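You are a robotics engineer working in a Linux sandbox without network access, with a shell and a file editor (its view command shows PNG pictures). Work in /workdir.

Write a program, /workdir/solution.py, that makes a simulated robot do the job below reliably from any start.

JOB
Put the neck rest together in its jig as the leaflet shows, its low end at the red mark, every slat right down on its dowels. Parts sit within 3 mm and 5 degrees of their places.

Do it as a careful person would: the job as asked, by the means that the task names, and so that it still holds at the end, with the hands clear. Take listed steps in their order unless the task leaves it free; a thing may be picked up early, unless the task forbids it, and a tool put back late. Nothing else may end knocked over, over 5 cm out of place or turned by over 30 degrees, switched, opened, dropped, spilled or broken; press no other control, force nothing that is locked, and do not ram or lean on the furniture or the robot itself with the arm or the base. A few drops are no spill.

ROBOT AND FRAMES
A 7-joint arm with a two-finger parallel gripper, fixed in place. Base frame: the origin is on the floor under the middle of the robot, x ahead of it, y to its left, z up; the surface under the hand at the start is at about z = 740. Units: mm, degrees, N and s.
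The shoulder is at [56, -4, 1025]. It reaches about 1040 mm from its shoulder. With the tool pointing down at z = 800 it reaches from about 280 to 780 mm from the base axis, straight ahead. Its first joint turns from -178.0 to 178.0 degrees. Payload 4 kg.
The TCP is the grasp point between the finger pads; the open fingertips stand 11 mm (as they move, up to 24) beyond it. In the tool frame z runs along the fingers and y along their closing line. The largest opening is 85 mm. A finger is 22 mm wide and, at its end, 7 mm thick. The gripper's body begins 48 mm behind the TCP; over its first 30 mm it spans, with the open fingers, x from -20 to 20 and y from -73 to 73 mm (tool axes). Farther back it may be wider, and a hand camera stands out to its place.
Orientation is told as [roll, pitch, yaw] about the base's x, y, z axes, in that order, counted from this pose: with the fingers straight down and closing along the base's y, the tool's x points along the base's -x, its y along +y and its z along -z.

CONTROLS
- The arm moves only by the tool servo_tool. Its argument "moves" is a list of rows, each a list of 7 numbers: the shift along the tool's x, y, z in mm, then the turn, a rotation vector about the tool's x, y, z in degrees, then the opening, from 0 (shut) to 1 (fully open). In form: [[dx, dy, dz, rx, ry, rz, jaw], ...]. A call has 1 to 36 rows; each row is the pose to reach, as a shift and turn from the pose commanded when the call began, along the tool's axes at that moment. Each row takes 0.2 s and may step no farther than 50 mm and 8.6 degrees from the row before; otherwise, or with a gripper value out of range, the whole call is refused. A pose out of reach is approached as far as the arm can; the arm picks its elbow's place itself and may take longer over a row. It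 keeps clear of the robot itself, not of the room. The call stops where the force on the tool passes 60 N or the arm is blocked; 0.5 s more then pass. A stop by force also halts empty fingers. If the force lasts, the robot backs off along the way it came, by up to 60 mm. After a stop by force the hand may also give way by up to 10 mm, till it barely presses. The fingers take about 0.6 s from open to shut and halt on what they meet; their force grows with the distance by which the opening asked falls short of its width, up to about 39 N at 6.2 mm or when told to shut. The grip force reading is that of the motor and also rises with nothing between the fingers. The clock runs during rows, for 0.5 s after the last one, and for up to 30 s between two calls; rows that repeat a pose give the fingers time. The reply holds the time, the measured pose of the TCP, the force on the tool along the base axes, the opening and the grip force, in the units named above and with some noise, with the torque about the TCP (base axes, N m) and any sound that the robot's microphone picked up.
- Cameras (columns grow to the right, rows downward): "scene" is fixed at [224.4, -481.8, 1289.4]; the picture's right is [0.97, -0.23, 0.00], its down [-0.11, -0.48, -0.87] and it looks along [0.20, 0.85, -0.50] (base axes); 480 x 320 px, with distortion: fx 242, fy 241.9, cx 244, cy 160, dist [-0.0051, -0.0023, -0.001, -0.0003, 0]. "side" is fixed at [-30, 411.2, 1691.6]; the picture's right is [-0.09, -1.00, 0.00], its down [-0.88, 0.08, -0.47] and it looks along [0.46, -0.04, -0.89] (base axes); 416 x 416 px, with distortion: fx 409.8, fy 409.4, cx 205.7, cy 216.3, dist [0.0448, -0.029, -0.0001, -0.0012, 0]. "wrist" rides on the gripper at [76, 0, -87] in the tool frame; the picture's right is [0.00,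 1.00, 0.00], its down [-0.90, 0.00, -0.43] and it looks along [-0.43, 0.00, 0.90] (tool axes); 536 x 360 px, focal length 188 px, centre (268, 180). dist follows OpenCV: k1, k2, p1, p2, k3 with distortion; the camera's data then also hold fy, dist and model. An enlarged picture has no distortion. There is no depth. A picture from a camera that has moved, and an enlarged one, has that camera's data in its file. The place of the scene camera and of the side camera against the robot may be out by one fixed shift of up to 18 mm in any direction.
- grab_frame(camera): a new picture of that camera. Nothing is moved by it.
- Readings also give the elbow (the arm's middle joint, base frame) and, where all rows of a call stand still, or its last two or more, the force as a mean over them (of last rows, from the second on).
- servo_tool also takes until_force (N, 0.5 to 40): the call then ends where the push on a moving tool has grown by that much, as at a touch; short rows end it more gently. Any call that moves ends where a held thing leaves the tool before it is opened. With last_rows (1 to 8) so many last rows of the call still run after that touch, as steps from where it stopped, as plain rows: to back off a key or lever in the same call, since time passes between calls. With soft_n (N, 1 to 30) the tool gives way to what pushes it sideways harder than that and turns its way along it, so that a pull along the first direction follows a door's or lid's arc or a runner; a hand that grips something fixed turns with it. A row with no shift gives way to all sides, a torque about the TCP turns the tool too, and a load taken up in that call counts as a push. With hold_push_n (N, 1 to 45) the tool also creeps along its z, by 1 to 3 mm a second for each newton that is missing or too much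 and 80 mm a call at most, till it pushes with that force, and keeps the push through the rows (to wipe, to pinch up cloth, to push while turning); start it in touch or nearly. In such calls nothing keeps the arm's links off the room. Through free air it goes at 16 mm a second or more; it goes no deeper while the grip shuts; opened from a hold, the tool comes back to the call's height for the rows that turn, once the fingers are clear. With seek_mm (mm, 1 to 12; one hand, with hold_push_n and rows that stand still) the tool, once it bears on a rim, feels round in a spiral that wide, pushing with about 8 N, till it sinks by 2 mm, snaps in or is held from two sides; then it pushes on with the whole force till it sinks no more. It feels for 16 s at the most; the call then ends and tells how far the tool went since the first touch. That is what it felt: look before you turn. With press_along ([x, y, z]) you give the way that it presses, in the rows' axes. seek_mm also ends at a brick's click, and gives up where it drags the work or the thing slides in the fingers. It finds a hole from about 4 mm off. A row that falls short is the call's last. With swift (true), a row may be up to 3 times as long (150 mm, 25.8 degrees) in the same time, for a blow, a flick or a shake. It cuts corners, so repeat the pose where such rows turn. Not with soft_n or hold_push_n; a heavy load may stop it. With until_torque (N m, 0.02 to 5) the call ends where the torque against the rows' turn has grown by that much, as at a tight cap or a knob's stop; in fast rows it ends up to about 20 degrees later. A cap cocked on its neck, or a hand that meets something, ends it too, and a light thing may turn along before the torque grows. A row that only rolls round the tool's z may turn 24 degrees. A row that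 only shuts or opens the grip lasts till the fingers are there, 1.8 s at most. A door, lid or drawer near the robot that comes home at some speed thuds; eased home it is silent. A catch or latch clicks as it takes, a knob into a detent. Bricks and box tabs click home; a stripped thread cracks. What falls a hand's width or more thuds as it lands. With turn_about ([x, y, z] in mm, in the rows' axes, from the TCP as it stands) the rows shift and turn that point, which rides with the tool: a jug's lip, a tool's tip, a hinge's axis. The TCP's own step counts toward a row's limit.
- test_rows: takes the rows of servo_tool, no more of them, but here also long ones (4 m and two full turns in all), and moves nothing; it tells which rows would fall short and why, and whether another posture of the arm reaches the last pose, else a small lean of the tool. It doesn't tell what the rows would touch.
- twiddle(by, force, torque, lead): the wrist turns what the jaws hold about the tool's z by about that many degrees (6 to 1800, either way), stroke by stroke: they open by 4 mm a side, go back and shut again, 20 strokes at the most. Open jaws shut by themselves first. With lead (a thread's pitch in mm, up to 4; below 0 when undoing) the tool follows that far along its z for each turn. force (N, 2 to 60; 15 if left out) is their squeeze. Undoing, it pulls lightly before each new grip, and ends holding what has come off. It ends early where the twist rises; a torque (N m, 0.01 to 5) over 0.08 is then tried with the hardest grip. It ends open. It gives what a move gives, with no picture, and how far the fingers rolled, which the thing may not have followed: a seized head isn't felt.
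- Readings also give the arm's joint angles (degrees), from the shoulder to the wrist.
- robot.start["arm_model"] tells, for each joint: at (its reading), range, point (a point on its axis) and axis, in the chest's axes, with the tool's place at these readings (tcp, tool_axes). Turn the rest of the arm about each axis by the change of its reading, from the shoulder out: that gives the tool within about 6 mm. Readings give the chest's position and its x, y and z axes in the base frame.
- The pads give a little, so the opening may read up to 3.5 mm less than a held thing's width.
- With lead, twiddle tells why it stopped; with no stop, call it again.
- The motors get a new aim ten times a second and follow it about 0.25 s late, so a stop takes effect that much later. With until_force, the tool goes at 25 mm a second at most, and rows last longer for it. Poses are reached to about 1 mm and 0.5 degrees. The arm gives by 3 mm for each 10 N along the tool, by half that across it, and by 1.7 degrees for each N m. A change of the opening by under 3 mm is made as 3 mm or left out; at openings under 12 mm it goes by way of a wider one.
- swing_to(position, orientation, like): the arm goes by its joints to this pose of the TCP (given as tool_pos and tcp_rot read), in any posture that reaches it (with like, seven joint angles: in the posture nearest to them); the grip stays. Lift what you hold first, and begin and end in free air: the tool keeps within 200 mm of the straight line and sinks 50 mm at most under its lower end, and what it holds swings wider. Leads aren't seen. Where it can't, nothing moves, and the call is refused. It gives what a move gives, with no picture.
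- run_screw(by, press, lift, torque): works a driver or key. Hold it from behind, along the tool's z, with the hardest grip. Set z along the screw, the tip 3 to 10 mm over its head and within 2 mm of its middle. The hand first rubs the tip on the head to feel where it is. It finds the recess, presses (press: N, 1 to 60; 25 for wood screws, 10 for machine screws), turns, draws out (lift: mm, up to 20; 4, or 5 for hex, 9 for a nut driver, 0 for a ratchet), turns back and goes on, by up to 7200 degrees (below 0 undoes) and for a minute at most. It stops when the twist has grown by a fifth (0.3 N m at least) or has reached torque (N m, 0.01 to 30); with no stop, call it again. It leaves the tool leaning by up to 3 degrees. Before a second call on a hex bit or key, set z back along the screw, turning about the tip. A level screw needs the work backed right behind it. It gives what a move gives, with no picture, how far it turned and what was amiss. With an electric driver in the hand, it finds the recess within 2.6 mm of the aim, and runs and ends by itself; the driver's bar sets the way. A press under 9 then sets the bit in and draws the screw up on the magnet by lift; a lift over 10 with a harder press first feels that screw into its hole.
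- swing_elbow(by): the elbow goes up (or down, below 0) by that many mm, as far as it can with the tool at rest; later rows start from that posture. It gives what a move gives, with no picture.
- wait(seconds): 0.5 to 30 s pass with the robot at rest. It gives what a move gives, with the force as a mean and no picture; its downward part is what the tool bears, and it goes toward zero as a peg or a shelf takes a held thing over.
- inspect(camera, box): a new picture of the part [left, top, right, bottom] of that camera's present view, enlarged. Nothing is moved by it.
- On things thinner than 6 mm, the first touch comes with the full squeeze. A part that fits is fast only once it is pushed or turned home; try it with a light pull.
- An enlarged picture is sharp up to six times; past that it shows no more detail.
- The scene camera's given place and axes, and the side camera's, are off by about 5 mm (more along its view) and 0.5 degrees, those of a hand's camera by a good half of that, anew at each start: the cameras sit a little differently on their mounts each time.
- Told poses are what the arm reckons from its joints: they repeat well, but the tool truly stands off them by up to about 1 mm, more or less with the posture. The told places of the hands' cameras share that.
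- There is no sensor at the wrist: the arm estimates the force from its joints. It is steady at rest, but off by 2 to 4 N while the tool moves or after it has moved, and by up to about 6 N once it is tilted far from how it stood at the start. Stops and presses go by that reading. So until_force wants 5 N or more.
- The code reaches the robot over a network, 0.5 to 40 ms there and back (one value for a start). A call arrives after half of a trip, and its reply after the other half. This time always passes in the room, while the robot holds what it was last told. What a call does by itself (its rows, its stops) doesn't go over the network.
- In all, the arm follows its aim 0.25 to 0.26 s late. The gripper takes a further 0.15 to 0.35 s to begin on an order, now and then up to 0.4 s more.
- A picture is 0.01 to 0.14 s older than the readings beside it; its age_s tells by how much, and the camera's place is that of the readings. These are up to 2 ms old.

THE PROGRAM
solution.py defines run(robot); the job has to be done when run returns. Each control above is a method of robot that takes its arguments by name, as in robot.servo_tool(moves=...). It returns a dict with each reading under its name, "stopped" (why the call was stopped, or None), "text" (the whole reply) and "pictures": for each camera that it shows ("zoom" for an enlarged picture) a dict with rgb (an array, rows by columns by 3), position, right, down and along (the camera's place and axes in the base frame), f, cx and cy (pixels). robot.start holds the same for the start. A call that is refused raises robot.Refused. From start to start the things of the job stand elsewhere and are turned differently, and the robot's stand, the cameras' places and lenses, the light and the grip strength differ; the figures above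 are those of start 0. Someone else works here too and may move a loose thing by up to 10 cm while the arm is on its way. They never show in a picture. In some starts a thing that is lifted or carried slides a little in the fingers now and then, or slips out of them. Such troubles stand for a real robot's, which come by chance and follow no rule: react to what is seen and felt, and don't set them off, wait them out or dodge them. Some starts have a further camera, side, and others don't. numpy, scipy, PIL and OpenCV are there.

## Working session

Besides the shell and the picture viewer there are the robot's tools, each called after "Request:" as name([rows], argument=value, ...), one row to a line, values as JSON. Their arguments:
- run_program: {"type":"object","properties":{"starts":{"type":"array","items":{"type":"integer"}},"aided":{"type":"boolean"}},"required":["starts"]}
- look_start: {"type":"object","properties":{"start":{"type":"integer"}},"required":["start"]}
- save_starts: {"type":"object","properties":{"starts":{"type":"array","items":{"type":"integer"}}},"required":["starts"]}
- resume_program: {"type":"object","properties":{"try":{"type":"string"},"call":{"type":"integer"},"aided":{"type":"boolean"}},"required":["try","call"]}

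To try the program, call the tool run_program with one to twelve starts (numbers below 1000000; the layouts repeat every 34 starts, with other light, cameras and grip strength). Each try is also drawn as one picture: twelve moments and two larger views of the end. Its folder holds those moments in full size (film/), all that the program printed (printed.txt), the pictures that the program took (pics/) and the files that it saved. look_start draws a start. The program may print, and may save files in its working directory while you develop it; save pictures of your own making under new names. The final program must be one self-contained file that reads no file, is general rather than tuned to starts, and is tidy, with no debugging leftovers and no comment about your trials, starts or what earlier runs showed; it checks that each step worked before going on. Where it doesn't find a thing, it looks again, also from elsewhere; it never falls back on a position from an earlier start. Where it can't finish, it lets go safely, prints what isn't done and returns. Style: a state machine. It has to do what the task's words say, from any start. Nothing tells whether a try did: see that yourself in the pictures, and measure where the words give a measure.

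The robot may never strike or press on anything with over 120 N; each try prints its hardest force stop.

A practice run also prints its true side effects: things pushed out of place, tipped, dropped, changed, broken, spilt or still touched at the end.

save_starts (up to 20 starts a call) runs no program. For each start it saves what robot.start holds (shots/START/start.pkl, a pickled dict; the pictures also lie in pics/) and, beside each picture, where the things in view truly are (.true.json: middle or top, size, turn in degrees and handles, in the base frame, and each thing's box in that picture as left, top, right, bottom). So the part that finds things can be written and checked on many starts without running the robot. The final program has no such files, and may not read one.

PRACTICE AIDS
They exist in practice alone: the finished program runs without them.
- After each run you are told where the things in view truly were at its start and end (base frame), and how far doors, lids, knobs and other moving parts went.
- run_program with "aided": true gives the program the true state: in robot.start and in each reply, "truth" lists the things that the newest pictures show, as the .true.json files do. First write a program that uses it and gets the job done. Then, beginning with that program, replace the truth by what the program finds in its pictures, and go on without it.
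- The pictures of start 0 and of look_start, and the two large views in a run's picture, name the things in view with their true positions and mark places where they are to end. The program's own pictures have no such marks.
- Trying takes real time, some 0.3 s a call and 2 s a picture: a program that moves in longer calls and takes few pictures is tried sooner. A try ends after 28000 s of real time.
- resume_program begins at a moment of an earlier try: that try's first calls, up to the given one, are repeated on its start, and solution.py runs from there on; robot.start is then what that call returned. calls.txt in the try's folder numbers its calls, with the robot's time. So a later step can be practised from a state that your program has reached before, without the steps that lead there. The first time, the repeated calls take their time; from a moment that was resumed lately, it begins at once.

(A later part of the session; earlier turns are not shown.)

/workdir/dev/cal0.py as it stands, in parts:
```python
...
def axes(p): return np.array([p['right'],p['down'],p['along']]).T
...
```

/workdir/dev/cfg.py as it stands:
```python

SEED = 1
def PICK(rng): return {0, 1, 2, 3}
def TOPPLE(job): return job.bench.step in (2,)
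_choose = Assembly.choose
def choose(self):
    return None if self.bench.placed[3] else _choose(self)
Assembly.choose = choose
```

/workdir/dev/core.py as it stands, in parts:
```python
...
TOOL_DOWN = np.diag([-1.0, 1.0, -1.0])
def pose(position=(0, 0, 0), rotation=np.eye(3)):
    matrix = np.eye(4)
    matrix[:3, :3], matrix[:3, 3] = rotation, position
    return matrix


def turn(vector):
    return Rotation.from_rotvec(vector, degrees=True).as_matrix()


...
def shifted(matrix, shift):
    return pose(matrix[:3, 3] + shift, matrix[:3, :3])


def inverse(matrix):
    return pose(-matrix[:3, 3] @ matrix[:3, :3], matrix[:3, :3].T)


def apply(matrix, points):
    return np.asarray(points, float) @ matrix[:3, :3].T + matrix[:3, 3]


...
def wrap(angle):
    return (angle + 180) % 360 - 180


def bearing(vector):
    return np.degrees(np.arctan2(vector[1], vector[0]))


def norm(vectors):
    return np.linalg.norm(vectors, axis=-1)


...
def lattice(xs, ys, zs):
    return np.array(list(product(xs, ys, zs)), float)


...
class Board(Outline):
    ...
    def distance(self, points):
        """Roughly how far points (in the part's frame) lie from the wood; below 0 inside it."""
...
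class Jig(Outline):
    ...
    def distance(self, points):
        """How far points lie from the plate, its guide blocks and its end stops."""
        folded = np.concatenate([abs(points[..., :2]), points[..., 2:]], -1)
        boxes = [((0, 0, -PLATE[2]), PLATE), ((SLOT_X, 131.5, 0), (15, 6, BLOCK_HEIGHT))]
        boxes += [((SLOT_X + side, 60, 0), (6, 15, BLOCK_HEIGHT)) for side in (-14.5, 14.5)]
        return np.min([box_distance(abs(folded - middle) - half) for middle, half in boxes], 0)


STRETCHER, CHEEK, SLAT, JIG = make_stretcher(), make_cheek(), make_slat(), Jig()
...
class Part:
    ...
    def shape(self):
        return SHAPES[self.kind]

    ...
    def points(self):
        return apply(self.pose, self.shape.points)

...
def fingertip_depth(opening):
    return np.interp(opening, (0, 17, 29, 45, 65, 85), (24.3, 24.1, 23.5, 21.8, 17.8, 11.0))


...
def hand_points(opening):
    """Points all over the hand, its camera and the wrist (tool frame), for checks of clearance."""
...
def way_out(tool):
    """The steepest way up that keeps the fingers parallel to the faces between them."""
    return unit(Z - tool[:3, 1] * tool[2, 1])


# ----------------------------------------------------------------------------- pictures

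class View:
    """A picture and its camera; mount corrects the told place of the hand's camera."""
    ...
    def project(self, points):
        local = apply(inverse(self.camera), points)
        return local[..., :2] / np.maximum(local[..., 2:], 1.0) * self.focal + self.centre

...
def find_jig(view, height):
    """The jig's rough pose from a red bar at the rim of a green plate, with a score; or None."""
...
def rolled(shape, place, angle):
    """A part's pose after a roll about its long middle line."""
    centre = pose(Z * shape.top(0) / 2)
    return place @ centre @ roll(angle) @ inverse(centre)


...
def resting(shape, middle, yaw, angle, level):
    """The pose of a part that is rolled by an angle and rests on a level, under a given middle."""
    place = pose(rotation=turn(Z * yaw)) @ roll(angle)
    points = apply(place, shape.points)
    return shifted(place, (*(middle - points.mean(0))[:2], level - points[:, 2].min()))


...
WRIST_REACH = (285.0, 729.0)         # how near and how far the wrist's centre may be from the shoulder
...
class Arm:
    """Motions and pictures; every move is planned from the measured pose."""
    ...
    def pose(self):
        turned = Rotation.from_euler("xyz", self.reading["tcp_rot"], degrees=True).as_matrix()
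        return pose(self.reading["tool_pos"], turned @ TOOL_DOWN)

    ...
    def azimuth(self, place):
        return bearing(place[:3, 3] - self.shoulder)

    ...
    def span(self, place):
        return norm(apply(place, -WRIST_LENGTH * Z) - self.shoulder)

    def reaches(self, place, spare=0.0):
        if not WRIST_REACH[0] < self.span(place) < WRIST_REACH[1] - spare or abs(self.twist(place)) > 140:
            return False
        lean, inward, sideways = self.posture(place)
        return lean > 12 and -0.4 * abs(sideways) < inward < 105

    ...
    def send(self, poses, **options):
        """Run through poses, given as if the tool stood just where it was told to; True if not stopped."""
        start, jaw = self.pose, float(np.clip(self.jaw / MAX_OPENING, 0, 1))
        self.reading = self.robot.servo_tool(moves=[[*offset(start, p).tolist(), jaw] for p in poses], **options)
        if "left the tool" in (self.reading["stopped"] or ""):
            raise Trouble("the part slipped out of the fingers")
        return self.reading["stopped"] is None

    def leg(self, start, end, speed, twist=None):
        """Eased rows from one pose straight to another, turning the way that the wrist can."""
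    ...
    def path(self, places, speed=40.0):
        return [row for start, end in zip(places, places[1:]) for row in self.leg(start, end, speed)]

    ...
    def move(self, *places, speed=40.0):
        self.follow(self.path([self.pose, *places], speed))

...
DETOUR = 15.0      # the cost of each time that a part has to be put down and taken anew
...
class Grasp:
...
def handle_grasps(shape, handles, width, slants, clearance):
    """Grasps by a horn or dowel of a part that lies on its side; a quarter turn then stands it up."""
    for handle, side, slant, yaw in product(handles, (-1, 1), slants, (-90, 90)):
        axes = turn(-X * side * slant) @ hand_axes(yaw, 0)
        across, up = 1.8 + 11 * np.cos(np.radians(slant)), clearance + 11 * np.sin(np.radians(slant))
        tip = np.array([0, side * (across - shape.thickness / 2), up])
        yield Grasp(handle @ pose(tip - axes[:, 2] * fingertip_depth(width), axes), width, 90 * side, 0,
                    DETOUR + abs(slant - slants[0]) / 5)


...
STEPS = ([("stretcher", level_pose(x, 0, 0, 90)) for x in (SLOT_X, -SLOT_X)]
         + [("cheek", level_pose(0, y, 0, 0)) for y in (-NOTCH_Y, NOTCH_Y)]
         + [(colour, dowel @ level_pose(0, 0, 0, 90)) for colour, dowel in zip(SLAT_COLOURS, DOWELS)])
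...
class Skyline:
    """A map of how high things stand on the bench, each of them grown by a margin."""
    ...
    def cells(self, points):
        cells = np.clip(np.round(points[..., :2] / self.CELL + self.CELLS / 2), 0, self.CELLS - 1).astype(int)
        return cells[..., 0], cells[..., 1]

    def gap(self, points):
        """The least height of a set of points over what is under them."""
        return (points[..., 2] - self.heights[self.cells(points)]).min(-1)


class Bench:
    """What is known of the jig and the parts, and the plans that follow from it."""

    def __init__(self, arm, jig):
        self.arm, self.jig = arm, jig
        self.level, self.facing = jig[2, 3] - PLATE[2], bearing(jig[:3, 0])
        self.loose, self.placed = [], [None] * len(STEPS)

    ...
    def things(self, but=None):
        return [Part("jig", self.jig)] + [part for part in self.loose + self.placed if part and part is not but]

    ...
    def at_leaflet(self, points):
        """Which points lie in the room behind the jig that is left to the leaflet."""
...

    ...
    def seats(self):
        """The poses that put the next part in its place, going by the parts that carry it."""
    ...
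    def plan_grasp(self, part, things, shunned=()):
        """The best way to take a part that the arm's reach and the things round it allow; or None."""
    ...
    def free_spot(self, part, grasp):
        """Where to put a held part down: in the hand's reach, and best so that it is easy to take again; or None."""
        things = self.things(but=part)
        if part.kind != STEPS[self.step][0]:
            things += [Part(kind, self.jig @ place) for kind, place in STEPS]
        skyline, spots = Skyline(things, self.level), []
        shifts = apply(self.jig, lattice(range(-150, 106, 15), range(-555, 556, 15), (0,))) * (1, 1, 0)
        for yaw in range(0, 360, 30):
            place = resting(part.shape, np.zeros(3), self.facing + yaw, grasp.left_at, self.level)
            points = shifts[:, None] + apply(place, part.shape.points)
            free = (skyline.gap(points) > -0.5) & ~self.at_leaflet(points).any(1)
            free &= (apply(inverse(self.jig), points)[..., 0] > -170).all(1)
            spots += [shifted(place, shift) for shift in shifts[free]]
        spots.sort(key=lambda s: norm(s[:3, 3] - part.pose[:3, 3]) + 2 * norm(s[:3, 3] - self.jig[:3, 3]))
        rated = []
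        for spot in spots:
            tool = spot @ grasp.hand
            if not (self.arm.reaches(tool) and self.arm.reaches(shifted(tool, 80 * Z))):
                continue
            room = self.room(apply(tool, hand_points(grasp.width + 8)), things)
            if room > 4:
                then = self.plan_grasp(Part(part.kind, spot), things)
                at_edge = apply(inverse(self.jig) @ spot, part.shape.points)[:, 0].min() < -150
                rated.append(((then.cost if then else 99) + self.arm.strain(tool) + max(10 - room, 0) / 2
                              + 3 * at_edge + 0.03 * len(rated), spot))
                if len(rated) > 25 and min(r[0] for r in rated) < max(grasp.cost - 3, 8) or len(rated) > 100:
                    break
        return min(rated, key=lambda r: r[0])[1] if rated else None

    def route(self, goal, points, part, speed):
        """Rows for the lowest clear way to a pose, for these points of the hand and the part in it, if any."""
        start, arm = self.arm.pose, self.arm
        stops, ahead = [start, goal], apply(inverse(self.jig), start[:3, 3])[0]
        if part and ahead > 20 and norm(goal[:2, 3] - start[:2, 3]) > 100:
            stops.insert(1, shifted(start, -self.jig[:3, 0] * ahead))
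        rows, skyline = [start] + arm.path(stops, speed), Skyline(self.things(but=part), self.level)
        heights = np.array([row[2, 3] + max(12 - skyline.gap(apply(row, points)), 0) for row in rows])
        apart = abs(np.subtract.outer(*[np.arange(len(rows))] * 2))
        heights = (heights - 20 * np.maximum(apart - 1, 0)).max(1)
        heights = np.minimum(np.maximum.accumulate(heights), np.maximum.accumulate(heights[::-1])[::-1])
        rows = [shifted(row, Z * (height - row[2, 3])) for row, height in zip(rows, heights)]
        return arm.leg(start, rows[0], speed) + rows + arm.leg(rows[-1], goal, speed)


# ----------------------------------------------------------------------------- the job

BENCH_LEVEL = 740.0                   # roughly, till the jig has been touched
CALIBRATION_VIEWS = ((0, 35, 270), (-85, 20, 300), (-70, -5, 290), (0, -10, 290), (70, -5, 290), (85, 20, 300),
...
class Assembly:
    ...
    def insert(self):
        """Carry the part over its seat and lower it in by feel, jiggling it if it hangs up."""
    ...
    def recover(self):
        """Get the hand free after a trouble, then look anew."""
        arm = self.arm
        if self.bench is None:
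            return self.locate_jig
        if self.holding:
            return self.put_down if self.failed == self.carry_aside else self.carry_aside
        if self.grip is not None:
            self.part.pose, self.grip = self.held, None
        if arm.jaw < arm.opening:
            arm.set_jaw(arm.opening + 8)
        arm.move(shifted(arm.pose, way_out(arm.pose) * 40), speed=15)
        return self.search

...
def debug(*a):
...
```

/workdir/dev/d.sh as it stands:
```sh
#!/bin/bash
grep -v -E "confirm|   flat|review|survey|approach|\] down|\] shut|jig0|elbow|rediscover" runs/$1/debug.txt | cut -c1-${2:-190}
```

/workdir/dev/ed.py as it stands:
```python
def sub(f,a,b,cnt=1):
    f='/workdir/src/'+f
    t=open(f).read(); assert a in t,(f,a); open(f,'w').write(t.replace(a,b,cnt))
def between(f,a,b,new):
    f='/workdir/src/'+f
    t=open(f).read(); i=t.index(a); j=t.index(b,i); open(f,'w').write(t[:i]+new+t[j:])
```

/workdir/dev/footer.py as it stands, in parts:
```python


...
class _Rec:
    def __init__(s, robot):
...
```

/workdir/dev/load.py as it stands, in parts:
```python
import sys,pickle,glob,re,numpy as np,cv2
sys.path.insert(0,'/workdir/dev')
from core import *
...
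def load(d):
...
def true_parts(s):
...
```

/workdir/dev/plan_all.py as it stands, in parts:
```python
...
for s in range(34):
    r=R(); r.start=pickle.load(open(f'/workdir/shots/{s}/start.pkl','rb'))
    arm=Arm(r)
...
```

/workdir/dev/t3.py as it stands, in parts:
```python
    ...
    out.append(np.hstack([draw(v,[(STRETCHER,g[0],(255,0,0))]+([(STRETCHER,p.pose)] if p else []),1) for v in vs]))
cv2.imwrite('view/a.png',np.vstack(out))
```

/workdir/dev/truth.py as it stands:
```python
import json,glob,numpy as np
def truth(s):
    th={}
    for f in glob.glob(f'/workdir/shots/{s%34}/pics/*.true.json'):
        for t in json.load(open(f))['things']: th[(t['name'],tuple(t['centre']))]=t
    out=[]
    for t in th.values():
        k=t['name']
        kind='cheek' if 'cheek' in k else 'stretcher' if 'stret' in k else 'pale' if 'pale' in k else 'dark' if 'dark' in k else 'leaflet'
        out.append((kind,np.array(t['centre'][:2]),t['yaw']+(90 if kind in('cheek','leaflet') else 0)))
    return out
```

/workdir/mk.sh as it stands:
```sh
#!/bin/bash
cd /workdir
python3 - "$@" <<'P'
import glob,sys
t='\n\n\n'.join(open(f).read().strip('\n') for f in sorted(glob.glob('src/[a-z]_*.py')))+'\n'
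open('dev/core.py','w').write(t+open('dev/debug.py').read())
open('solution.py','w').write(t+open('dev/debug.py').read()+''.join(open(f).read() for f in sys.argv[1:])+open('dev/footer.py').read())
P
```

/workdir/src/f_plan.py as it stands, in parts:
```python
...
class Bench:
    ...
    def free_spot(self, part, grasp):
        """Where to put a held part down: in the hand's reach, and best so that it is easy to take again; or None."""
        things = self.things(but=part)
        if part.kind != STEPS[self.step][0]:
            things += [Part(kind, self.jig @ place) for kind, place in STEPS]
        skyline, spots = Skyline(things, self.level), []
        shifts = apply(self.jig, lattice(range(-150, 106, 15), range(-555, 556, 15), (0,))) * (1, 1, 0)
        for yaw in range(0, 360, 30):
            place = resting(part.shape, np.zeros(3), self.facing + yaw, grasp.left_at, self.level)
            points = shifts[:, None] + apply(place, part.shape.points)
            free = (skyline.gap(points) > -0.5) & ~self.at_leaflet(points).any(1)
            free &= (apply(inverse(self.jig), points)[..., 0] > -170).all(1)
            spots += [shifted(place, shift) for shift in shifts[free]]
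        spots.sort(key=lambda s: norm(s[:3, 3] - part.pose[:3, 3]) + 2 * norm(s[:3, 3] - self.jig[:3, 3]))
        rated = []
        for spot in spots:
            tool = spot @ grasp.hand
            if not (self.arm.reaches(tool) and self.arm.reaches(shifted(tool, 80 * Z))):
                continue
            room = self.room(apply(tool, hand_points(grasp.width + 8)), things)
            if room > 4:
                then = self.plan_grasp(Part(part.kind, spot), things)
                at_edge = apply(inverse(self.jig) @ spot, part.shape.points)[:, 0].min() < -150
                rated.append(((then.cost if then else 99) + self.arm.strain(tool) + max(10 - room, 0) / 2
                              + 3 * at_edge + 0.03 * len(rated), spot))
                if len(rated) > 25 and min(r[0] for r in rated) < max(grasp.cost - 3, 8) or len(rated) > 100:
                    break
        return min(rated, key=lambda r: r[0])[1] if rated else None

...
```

```bash
cd /workdir; dev/d.sh 019_start19 170 | grep -v -E "taken|in place|pressed"
```

```text
[22] jig [441.61 300.56 751.4 ] 45.04 [ 1.79 -2.27  3.97  0.17  0.03 -0.04] [0.64 0.65]
[22] DROP STEPS {0, 1, 2, 3}
[30] == step 0 stretcher [331.52 440.16 739.4 ] roll 0.0 hand [-4.19  0.   33.66] [ 0.17 -0.   -0.98] 26.0 3.18 True 0 0
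[38] HELD stretcher [332.54 439.54 753.26] 48.29 0.15
[38]    truth notched stretcher in part [-0.76  0.05  0.74] in tool [-0.62 -0.05 -0.86] 48.0 0
[41] FORCED DROP 10 10 24.1 [402.32 401.49 774.48]
[49] astray stretcher [385.7  415.07 750.32] 19.41 0.09 sunk -1.25 sil [0.83] [0.34 0.34 0.34 0.34 0.34 0.34]
[49] == step 0 stretcher [385.7  415.07 750.32] roll 0.09 hand [-7.45  0.   34.33] [ 0.31 -0.   -0.95] 24.0 3.09 True 0 0
[58] HELD stretcher [386.04 415.54 764.21] 19.53 0.0
[58]    truth notched stretcher in part [-0.21 -0.49  1.79] in tool [ 0.36  0.48 -1.77] 19.0 0
[61] in hand [-0.   -0.    0.18] 0.48 [ 0.11 -0.01  1.69  0.01  1.3   0.02] 0.55 15.9
[61] HELD stretcher [491.22 350.46 794.98] -44.73 0.0
[61]    truth notched stretcher in part [0.17 0.92 2.03] in tool [ 0.79 -0.93 -1.87] -45.0 0
[63] insert False [ 0.01  0.2  -0.88  0.   -0.2   0.05] [0.9, 0.6, 1.0] [74.5, 57.6, 46.6, 84.0, -25.1, 51.2, -73.7]
[71] == step 1 stretcher [263.2  446.48 739.4 ] roll -0.0 hand [-4.19  0.   33.66] [ 0.17 -0.   -0.98] 26.0 3.29 True 0 0
[79] HELD stretcher [263.39 445.85 753.56] 47.21 0.0
[79]    truth notched stretcher in part [ 0.52 -0.34  0.44] in tool [ 0.6   0.34 -0.34] 47.0 0
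[82] FORCED DROP 16 16 24.1 [370.85 284.15 781.95]
[90] astray stretcher [353.05 309.63 760.88] 164.56 -0.15 sunk -0.59 sil [0.81] [0.39 0.39 0.39 0.39 0.39 0.39]
[90] == step 1 stretcher [353.05 309.63 760.88] roll -0.15 hand [ 7.45 -0.   34.33] [-0.31  0.   -0.95] 26.0 2.43 True 0 0
[101] HELD stretcher [352.83 309.54 774.74] 164.02 0.35
[101]    truth notched stretcher in part [-1.28  0.19  1.26] in tool [ 1.61  0.19 -0.8 ] -16.0 1
[104] in hand [ 0.01 -0.    0.08] 0.44 [-1.74  0.12 -0.61 -0.08 -1.57 -0.04] 0.54 15.9
[104] HELD stretcher [393.89 249.5  794.98] 135.32 1.81
[104]    truth notched stretcher in part [ 1.75 -0.44  1.97] in tool [-0.98 -0.43 -2.44] -45.0 1
[106] insert True [-1.15  0.35  2.85 -0.02 -0.18 -0.06] [1.4, -0.3, 2.3] [68.4, 39.9, 23.1, 112.4, 9.2, 32.3, -102.9]
[107] jiggled [-1.92 -0.03 -1.65 -0.11 -0.18 -0.22] [1.9, 0.6, 8.4] None
[108] in hand [-0.    0.   -1.43] 0.5 [ 1.51 -0.16  1.63  0.07 -0.56  0.09] 0.58 15.9
[108] HELD stretcher [393.54 249.64 763.75] 134.82 0.39
[108]    truth notched stretcher in part [2.06 0.13 2.25] in tool [-1.18  0.14 -2.81] -45.0 0
[115] == step 2 cheek [140.62 561.43 739.4 ] roll 0.0 hand [17.6   0.   59.22] [ 0.31 -0.   -0.95] 30.0 1.48 True 0 0
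[122] HELD cheek [141.27 561.   792.57] 45.44 0.0
[122]    truth dowelled cheek in part [-0.18  0.19  0.43] in tool [-0.04 -0.19 -0.47] -45.0 0
[126] FORCED DROP 26 26 28.5 [429.98 304.65 795.18]
[134] astray cheek [418.94 311.11 789.27] 43.24 -90.61 sunk -0.76 sil [0.89] [0.33 0.33 0.33 0.33 0.33 0.33]
[134] == step 2 cheek [418.94 311.11 789.27] roll -90.61 hand [ -7.58 -18.36  80.9 ] [ 0.14  0.93 -0.35] 18.0 16.26 False -90 0
[143] HELD cheek [382.33 349.89 788.4 ] 43.55 90.65
[143]    truth dowelled cheek in part [ 0.57 -1.59 -0.4 ] in tool [ 1.14 -0.38 -1.26] 126.0 90
[144] put down at [ -1.75 180.   -12.  ] 0.0 0.0
[146] in hand [ 0.    0.   -0.07] 0.38 [ 0.42 -0.12  0.07  0.21  0.03  0.39] 0.43 8.1
[146] HELD cheek [313.15 426.47 812.96] 45.14 0.0
[146]    truth dowelled cheek in part [ 0.97 -1.64  1.04] in tool [ 0.06 -1.29 -1.75] -45.0 1
[147] set [-5.5, 73.8, -45.1, 99.1, -32.5, 45.0, -21.3]
[147] HELD cheek [313.05 426.92 792.39] 45.28 0.0
[147]    truth dowelled cheek in part [ 1.43 -1.33  0.61] in tool [ 0.47 -1.55 -1.24] -45.0 0
[157] == step 2 cheek [314.79 426.97 739.4 ] roll -0.0 hand [20.84  0.   58.54] [ 0.17 -0.   -0.98] 30.0 2.11 True 0 0
[164] HELD cheek [315.31 426.65 792.22] 45.42 0.0
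[164]    truth dowelled cheek in part [-0.68 -0.24  0.78] in tool [-0.53  0.24 -0.88] -45.0 0
[167] in hand [-0.01 -0.   -0.2 ] 0.33 [-0.21 -0.01  0.2   0.01  0.16 -0.  ] 0.34 20.0
[167] HELD cheek [512.3  230.54 850.96] 45.42 0.0
[167]    truth dowelled cheek in part [-0.6  -0.17  1.04] in tool [-0.41  0.17 -1.13] -45.0 0
[171] insert False [ 0.49 -0.15 -0.28  0.09 -0.22  0.03] [0.8, -0.1, 5.4] [25.1, 39.5, -0.9, 98.9, -5.1, 32.2, 23.6]
[175] == step 3 cheek [ 78.84 610.52 739.4 ] roll -0.0 hand [20.84  0.   58.54] [ 0.17 -0.   -0.98] 30.0 2.55 True 0 0
[183] HELD cheek [ 79.38 609.75 792.48] 34.18 0.0
[183]    truth dowelled cheek in part [ 0.65 -0.14  0.52] in tool [ 0.73  0.14 -0.39] -56.0 0
[186] FORCED DROP 9 9 28.5 [146.79 555.16 767.39]
[195] astray cheek [121.65 583.24 752.67] 34.71 79.55 sunk -1.24 sil [0.86] [0.33 0.33 0.33 0.33 0.33 0.29]
[195] == step 3 cheek [121.65 583.24 752.67] roll 79.55 hand [29.51 18.36 95.88] [ 0.14 -0.93 -0.35] 18.0 15.65 False 90 0
[207] HELD cheek [151.88 539.27 762.34] 34.75 79.5
[207]    truth dowelled cheek in part [ 0.57  1.71 -0.22] in tool [ 1.02  0.45 -1.44] -45.0 79
[208] put down at [-68.38 510.49 -12.  ] 60.0 0.0
[211] in hand [-0.01  0.01 -0.06] 0.41 [ 0.38  0.24 -0.02 -0.23  0.06 -0.16] 0.5 8.1
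[211] HELD cheek [ 31.92 612.76 812.46] 105.01 0.0
[211]    truth dowelled cheek in part [-0.76  0.12 -0.46] in tool [ 0.18 -0.87 -0.06] 15.0 0
[214] set [108.9, 74.2, -28.1, 65.3, 92.3, 97.9, 17.4]
[214] HELD cheek [ 32.73 613.27 793.27] 104.62 0.6
[214]    truth dowelled cheek in part [-1.3   0.07 -0.26] in tool [-0.2  -1.3  -0.15] 15.0 0
[227] == step 3 cheek [ 31.93 612.56 739.4 ] roll -0.0 hand [20.84  0.   58.54] [ 0.17 -0.   -0.98] 30.0 1.87 True 0 0
[236] HELD cheek [ 32.06 612.41 792.27] 104.9 0.0
[236]    truth dowelled cheek in part [-0.38  0.16  0.73] in tool [-0.24 -0.16 -0.79] 15.0 0
[239] in hand [-0.   -0.   -0.28] 0.41 [-0.44 -0.01  0.31  0.03  0.3  -0.06] 0.42 20.0
[239] HELD cheek [371.78 373.46 849.89] 45.41 0.0
[239]    truth dowelled cheek in part [-0.18 -0.48  0.11] in tool [-0.15  0.48 -0.14] -45.0 0
[241] insert False [ 0.25 -0.22  0.31  0.2  -0.09 -0.07] [-0.7, -2.2, 6.2] [57.7, 37.4, 11.4, 104.3, -13.6, 29.2, 7.2]
```

```bash
cd /workdir; cat > /tmp/e2.py <<'E'
import sys; sys.path.insert(0,'/workdir/dev')
from ed import *
sub('f_plan.py','''        yield Grasp(handle @ pose(tip - axes[:, 2] * fingertip_depth(width), axes), width, 90 * side, 0,
                    DETOUR + abs(slant - slants[0]) / 5)
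''','''        hand = handle @ pose(tip - axes[:, 2] * fingertip_depth(width), axes)
        if apply(hand, hand_points(width))[:, 2].min() > 12:
            yield Grasp(hand, width, 90 * side, 0, DETOUR + abs(slant - slants[0]) / 5)
''')
sub('f_plan.py','''        shifts = apply(self.jig, lattice(range(-150, 106, 15), range(-555, 556, 15), (0,))) * (1, 1, 0)
''','''        shifts = apply(self.jig, lattice(range(-150, 106, 15), range(-555, 556, 15), (0,))) * (1, 1, 0)
        shifts = shifts[abs(norm((shifts - self.arm.shoulder)[:, :2]) - 550) < 220]
''')
between('f_plan.py','    def route','ZZZ' if 0 else '        return arm.leg(start, rows[0], speed)','''    def route(self, goal, points, part, speed):
        """Rows for the lowest clear way to a pose, for these points of the hand and the part in it, if any."""
        arm, start, skyline = self.arm, self.arm.pose, Skyline(self.things(but=part), self.level)

        def drawn_in(place, by):
            return [shifted(place, turn(Z * arm.azimuth(place)) @ X * -by)] if by else []

        ways = []
        for first, last in sorted(product((0, 70, 150), repeat=2), key=sum):
            rows = skyline.lift([start] + arm.path([start, *drawn_in(start, first), *drawn_in(goal, last), goal], speed),
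                                points)
            faults = sum(self.at_leaflet(apply(row, points)).any() or arm.span(row) > WRIST_REACH[1] for row in rows)
            ways.append((faults, rows))
            if not faults:
                break
        rows = min(ways, key=lambda way: way[0])[1]
        if len(ways) > 1: debug("route", [w[0] for w in ways])
''')
sub('f_plan.py','''        return (points[..., 2] - self.heights[self.cells(points)]).min(-1)
''','''        return (points[..., 2] - self.heights[self.cells(points)]).min(-1)

    def lift(self, rows, points):
        """Rows raised, in one smooth hump, till these points of the tool pass over everything."""
        heights = np.array([row[2, 3] + max(12 - self.gap(apply(row, points)), 0) for row in rows])
        apart = abs(np.subtract.outer(*[np.arange(len(rows))] * 2))
        heights = (heights - 20 * np.maximum(apart - 1, 0)).max(1)
        heights = np.minimum(np.maximum.accumulate(heights), np.maximum.accumulate(heights[::-1])[::-1])
        return [shifted(row, Z * (height - row[2, 3])) for row, height in zip(rows, heights)]
''')
sub('g_job.py','''        arm.move(shifted(arm.pose, way_out(arm.pose) * 40), speed=15)
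        return self.search''','''        arm.send(arm.leg(arm.pose, shifted(arm.pose, way_out(arm.pose) * 40), 15))
        return self.search''')
E
python3 /tmp/e2.py; ./mk.sh dev/drop_main.py dev/cfg.py; cat > dev/mc.py <<'E'
# Monte Carlo of the planner on dropped parts
from load import *
import core,time
core.debug=lambda *a:None
class R: pass
rng=np.random.default_rng(int(sys.argv[1]))
def setpose(arm,p):
    arm.reading=dict(arm.reading,tool_pos=p[:3,3],tcp_rot=Rotation.from_matrix(p[:3,:3]@TOOL_DOWN).as_euler('xyz',degrees=True))
def faults(b,start,goal,part,hand,w):
    setpose(b.arm,start); pts=np.vstack([hand_points(w),apply(inverse(hand),part.shape.points)])
    rows=b.route(goal,pts,part,25.)
    return f"[L{sum(b.at_leaflet(apply(r,pts)).any() for r in rows)} R{sum(not 285<b.arm.span(r)<729 for r in rows)} P{sum(not b.arm.reaches(r) for r in rows)} h{max(apply(r@inverse(hand),part.shape.points)[:,2].min() for r in rows)-b.level:.0f}]"
for n in range(int(sys.argv[2])):
    s=int(rng.integers(34)); step=int(rng.choice(eval(sys.argv[3])))
    r=R(); r.start=pickle.load(open(f'/workdir/shots/{s}/start.pkl','rb')); arm=Arm(r)
    f=[find_jig(View(p,opening=85 if n=='wrist' else None),752.) for n,p in r.start['pictures'].items()]
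    jig=max(filter(None,f),key=lambda f:f[1])[0]
    b=Bench(arm,jig); b.loose=true_parts(s)
    for k in range(step+1):
        part=min((p for p in b.loose if p.kind==STEPS[k][0]),key=lambda p:norm(p.middle-jig[:3,3]))
        if k<step: part.pose=b.seats()[0]; b.loose.remove(part); b.placed[k]=part
    seat=b.seats()[0]; t=rng.random(); things=b.things(but=part)
    mid=part.middle*(1-t)+seat[:3,3]*t+rng.normal(0,12,3); yaw=bearing(part.pose[:3,0]); yaw+=t*wrap(2*(bearing(seat[:3,0])-yaw))/2+rng.normal(0,8)
    ang=rng.choice([-90,90,-90,90,0,180] if part.shape is not CHEEK else [-90,90])
    for lv in range(0,200):
        place=resting(part.shape,mid,yaw,ang,740+lv)
        if min(th.distance(apply(place,part.shape.points)).min() for th in things)>0: break
    if part.shape is SLAT and ang==180: place=rolled(SLAT,place,180)
    part.pose=place; out=[]; t0=time.time(); tried=[]
    for k in range(7):
        g=b.plan_grasp(part,things,tried)
        if g is None: out.append('NOGRASP'); break
        if g.direct: out.append(f'ok{g.cost:.0f}'); break
        sp=b.free_spot(part,g)
        if sp is None: out.append('NOSPOT'); tried.append(g.hand); continue
        tried=[]
        out.append(f"{g.taken_at}>{g.left_at}/{g.cost:.0f}@{apply(inverse(jig),sp[:3,3])[:2].round()}"+faults(b,shifted(part.pose@g.hand,16*Z),shifted(sp@g.hand,20*Z),part,g.hand,round(g.width)))
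        a={50:0,-50:0,140:90,-140:-90}.get(g.left_at,g.left_at)
        part.pose=resting(part.shape,apply(sp,part.shape.points).mean(0),bearing(sp[:3,0]),a,740)
    print(s,step,'lv',lv,ang,apply(inverse(jig),mid)[:2].round(),' '.join(out),f'{time.time()-t0:.0f}s',flush=True)
E
(timeout 500 python3 dev/mc.py 1 30 "[0,1]" > /tmp/mc1.txt 2>&1 &) ; timeout 500 python3 dev/mc.py 2 30 "[2,3]" > /tmp/mc2.txt 2>&1; sleep 20; cat /tmp/mc1.txt /tmp/mc2.txt
```

```text
16 1 lv 23 90 [-73.  12.] 90>90/31@[ 30. 167.][L0 R0 P0 h52] 90>0/16@[  15. -495.][L0 R0 P0 h53] ok2 1s
28 0 lv 23 -90 [41. 75.] -90>0/17@[  30. -525.][L0 R0 P17 h39] ok2 1s
15 1 lv 23 90 [-19. 144.] 90>0/16@[-135. -435.][L0 R0 P0 h54] ok2 1s
8 0 lv 23 0 [ 27. 128.] ok3 0s
9 1 lv 13 -90 [-52. 163.] -90>0/15@[  0. 180.][L0 R0 P0 h54] ok2 1s
26 0 lv 23 90 [61.  5.] 90>0/20@[-15. 180.][L0 R0 P0 h39] ok3 1s
15 1 lv 23 0 [-69.  29.] ok3 0s
17 1 lv 0 0 [ 98. 197.] ok2 0s
18 1 lv 13 90 [-21. 189.] 90>0/33@[-15. 180.][L0 R0 P0 h53] ok4 1s
16 1 lv 0 90 [ 23. 517.] 90>90/34@[ 30. 193.][L0 R0 P0 h118] 90>0/17@[  15. -495.][L0 R0 P0 h54] ok2 1s
15 0 lv 23 -90 [36. 38.] -90>-90/31@[-148. -480.][L0 R0 P0 h39] -90>0/16@[-135. -435.][L0 R0 P0 h25] ok2 1s
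30 1 lv 16 -90 [-32. 219.] -90>0/17@[  30. -525.][L0 R0 P0 h54] ok2 1s
15 1 lv 23 90 [-39.  72.] 90>0/15@[-135. -435.][L0 R0 P0 h39] ok2 1s
2 1 lv 0 0 [-15. 209.] ok3 0s
19 0 lv 0 0 [ 35. 191.] ok3 0s
12 0 lv 23 0 [63. 74.] ok2 0s
9 0 lv 23 90 [ 1. 77.] 90>0/18@[ -15. -540.][L0 R0 P0 h39] ok2 1s
2 1 lv 23 90 [-48.  51.] 90>90/32@[ 30. 167.][L0 R0 P0 h39] 90>0/16@[  15. -510.][L0 R0 P0 h53] ok2 1s
16 1 lv 46 90 [  2. 297.] 90>90/31@[ 30. 167.][L0 R0 P0 h102] 90>0/16@[  15. -495.][L0 R0 P0 h53] ok2 1s
15 1 lv 0 -90 [-29. 189.] -90>0/16@[-135. -435.][L0 R0 P0 h53] ok2 1s
31 1 lv 23 -90 [-69.  13.] -90>-90/31@[ 30. 167.][L0 R0 P0 h52] -90>0/16@[ 15. 180.][L0 R0 P0 h30] ok2 1s
31 1 lv 23 0 [-49. 123.] ok2 0s
31 1 lv 23 -90 [-58.  55.] -90>-90/32@[ 30. 167.][L0 R0 P0 h39] -90>0/16@[ 15. 180.][L0 R0 P0 h30] ok2 1s
32 0 lv 23 -90 [-30. 135.] -90>0/17@[-135. -480.][L0 R0 P0 h40] ok2 1s
3 1 lv 23 90 [-72. 156.] 90>0/15@[-15. 555.][L0 R0 P0 h118] ok2 1s
10 0 lv 23 -90 [70. 34.] -90>-90/32@[ 15. 542.][L0 R0 P0 h118] -90>0/16@[ 30. 180.][L0 R0 P0 h120] ok4 1s
29 1 lv 23 90 [-39. 139.] 90>0/16@[  30. -510.][L0 R0 P0 h54] ok2 1s
33 1 lv 23 90 [-49.  74.] 90>0/16@[-120.  555.][L0 R0 P0 h78] ok2 1s
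26 0 lv 23 0 [78.  7.] ok3 0s
21 0 lv 23 -90 [56. 58.] -90>-90/32@[ 30. 208.][L0 R0 P0 h39] -90>0/17@[-45. 555.][L0 R0 P0 h119] ok2 1s
28 2 lv 16 90 [  4. 222.] 90>0/16@[  88. -555.][L0 R0 P5 h54] ok4 0s
6 3 lv 16 -90 [ 51. 368.] -90>0/18@[ 13. 180.][L2 R0 P0 h33] ok0 0s
23 3 lv 16 -90 [ 49. 317.] -90>0/16@[ 13. 180.][L2 R0 P0 h33] ok2 1s
6 2 lv 41 -90 [ -7. 140.] -90>0/16@[ -2. 510.][L0 R0 P0 h111] ok1 0s
7 2 lv 41 90 [-17.  37.] 90>0/16@[ -15. -517.][L0 R0 P0 h57] ok2 1s
23 2 lv 41 90 [43. 73.] 90>0/16@[-68. 540.][L0 R0 P0 h70] ok1 0s
7 2 lv 41 90 [ 23. -55.] 90>0/16@[ -15. -517.][L0 R0 P0 h57] ok2 1s
11 3 lv 0 90 [ 15. 427.] 90>0/16@[ -8. 495.][L0 R0 P0 h27] ok0 0s
9 3 lv 41 90 [ 26. 163.] 90>0/16@[   0. -547.][L0 R0 P0 h119] ok0 1s
13 2 lv 16 -90 [  6. 306.] -90>0/18@[ -2. 180.][L0 R0 P0 h33] ok1 1s
12 2 lv 0 90 [ 45. 199.] 90>0/19@[-135.  523.][L2 R0 P0 h50] ok1 1s
25 2 lv 41 90 [15. 81.] 90>0/16@[ -2. 180.][L0 R0 P0 h57] ok2 0s
33 3 lv 0 -90 [ 60. 462.] -90>0/16@[ 13. 180.][L0 R0 P0 h33] ok2 1s
10 2 lv 41 -90 [ 4. -2.] -90>0/16@[ 43. 390.][L0 R0 P0 h59] ok1 1s
8 2 lv 23 90 [-16. 187.] 90>0/16@[-135.  508.][L0 R0 P0 h58] ok2 0s
7 3 lv 16 -90 [-18. 357.] -90>0/16@[ -2. 180.][L0 R0 P0 h34] ok2 1s
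9 2 lv 16 -90 [  0. 283.] -90>0/18@[ -2. 180.][L0 R0 P0 h33] ok1 1s
15 2 lv 41 90 [-20. -43.] 90>0/16@[ 13. 180.][L0 R0 P0 h58] ok2 1s
27 3 lv 0 90 [-19. 457.] 90>0/16@[  -2. -555.][L0 R0 P0 h114] ok1 0s
27 3 lv 16 90 [-16. 280.] 90>0/16@[  -2. -555.][L0 R0 P0 h113] ok1 0s
12 3 lv 16 90 [ 34. 247.] 90>0/16@[  7. 510.][L0 R0 P0 h33] ok2 1s
3 3 lv 41 -90 [ -7. 136.] -90>0/16@[ 43. 450.][L0 R0 P0 h57] ok1 1s
17 3 lv 16 90 [ 87. 413.] 90>0/15@[-38. 495.][L3 R0 P0 h33] ok0 0s
12 2 lv 16 90 [ 80. 349.] 90>0/18@[-135.  523.][L4 R0 P0 h114] ok1 1s
10 3 lv 16 90 [ 15. 389.] 90>0/19@[ 13. 180.][L0 R0 P0 h35] ok2 1s
24 2 lv 41 90 [ -4. -86.] 90>0/16@[-13. 420.][L0 R0 P0 h57] ok7 1s
29 3 lv 41 90 [  6. 119.] 90>0/16@[-38. 510.][L0 R0 P0 h57] ok2 1s
31 2 lv 41 90 [ -2. -20.] NOSPOT NOSPOT 90>0/17@[ 17. 180.][L0 R0 P0 h57] 0>0/15@[-150.   47.][L0 R0 P0 h52] ok2 3s
14 3 lv 0 -90 [120. 445.] -90>0/16@[ 13. 210.][L0 R0 P0 h30] ok2 1s
24 2 lv 16 -90 [ 20. 363.] -90>0/16@[ -2. 405.][L0 R0 P0 h34] ok1 1s
```

```bash
cd /workdir; cat > dev/t5.py <<'E'
from load import *
import json
out=[]
for s in range(34):
    st=pickle.load(open(f'/workdir/shots/{s}/start.pkl','rb'))
    f=[find_jig(View(p,opening=85 if n=='wrist' else None),752.) for n,p in st['pictures'].items()]
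    jig=max(filter(None,f),key=lambda f:f[1])[0]
    L=[t for f in glob.glob(f'/workdir/shots/{s}/pics/*.true.json') for t in json.load(open(f))['things'] if 'leaf' in t['name']]
    ps=true_parts(s); pts=apply(inverse(jig),np.vstack([p.points for p in ps]))
    print(s,L and (apply(inverse(jig),L[0]['centre']).round(),L[0]['size'],round(wrap(L[0]['yaw']+90-bearing(jig[:3,0]))),L[0].get('tilt')),pts.min(0)[:2].round(),pts.max(0)[:2].round())
    if s%3==0 and len(out)<12:
        v=View(st['pictures']['scene']); im=st['pictures']['scene']['rgb'][...,::-1].copy()
        c=v.project(apply(jig,[(-175,-690,-12),(-175,690,-12),(250,690,-12),(250,-690,-12)]))
        cv2.polylines(im,[c.round().astype(np.int32)],True,(0,255,0),1); cv2.putText(im,str(s),(5,15),0,0.5,(255,0,0),1); out.append(im)
cv2.imwrite('view/a.png',np.vstack([np.hstack(out[i:i+3]) for i in range(0,12,3)]))
E
python3 dev/t5.py
```

```text
0 [] [-165. -496.] [223. 482.]
1 [] [-173. -536.] [284. 477.]
2 [] [-195. -485.] [213. 547.]
3 [] [-174. -492.] [230. 506.]
4 [] [-167. -497.] [236. 504.]
5 (array([342., 106., 121.]), [420.0, 193.0, 265.0], 2, 0) [-182. -540.] [169. 488.]
6 [] [-180. -476.] [236. 478.]
7 [] [-175. -518.] [168. 490.]
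8 [] [-186. -565.] [243. 454.]
9 [] [-175. -500.] [224. 449.]
10 [] [-185. -491.] [196. 513.]
11 [] [-143. -444.] [250. 527.]
12 [] [-183. -502.] [219. 529.]
13 [] [-173. -484.] [205. 550.]
14 (array([352., -23., 121.]), [420.0, 193.0, 265.0], -3, 0) [-173. -494.] [244. 452.]
15 [] [-187. -477.] [221. 513.]
16 (array([296., -75., 121.]), [420.0, 193.0, 265.0], -1, 0) [-187. -457.] [228. 574.]
17 [] [-185. -461.] [238. 527.]
18 (array([310., 106., 121.]), [420.0, 193.0, 265.0], -18, 0) [-171. -439.] [184. 480.]
19 [] [-173. -523.] [185. 519.]
20 (array([291.,  16., 121.]), [420.0, 193.0, 265.0], -6, 0) [-172. -473.] [169. 493.]
21 [] [-183. -476.] [207. 542.]
22 [] [-178. -491.] [146. 469.]
23 [] [-169. -474.] [237. 488.]
24 (array([360.,  -0., 121.]), [420.0, 193.0, 265.0], 4, 0) [-179. -492.] [210. 504.]
25 (array([345., -28., 121.]), [420.0, 193.0, 265.0], -7, 0) [-186. -515.] [172. 507.]
26 [] [-180. -464.] [204. 502.]
27 [] [-176. -483.] [141. 523.]
28 [] [-191. -485.] [260. 461.]
29 [] [-181. -466.] [213. 503.]
30 [] [-173. -489.] [216. 537.]
31 [] [-173. -508.] [216. 526.]
32 [] [-173. -467.] [244. 507.]
33 [] [-160. -490.] [256. 533.]
```

View /workdir/view/a.png

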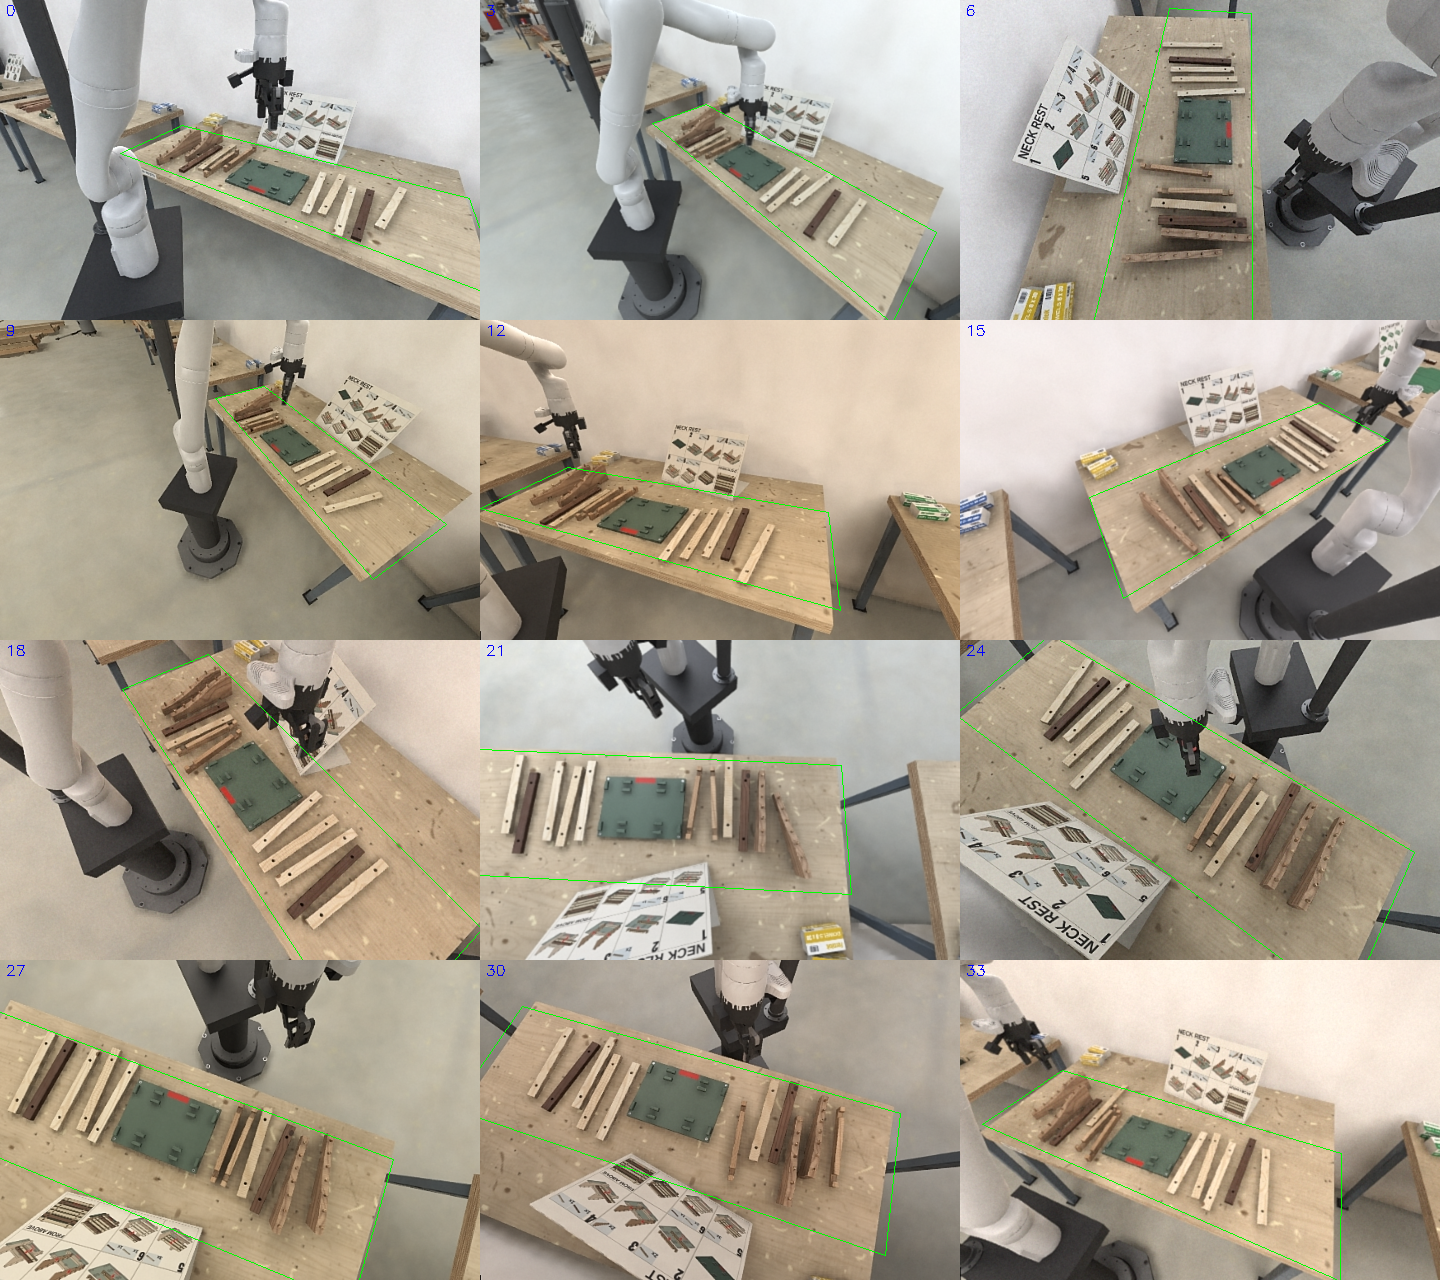

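```bash
cd /workdir; cat > /tmp/e3.py <<'E'
import sys; sys.path.insert(0,'/workdir/dev')
from ed import *
sub('f_plan.py','''            free &= (apply(inverse(self.jig), points)[..., 0] > -170).all(1)
''','''            x, y, _ = np.moveaxis(apply(inverse(self.jig), points), -1, 0)
            free &= ((x > -170) & (abs(y) < 620)).all(1)
''')
E
python3 /tmp/e3.py; cat > dev/cfg.py <<'E'

SEED = 2
def PICK(rng): return {int(rng.integers(0, 2)), int(rng.integers(2, 4)), *map(int, rng.choice(range(4, 11), 3, replace=False))}
def TOPPLE(job): return False
E
./mk.sh dev/drop_main.py dev/cfg.py
```

```text
(no output)
```

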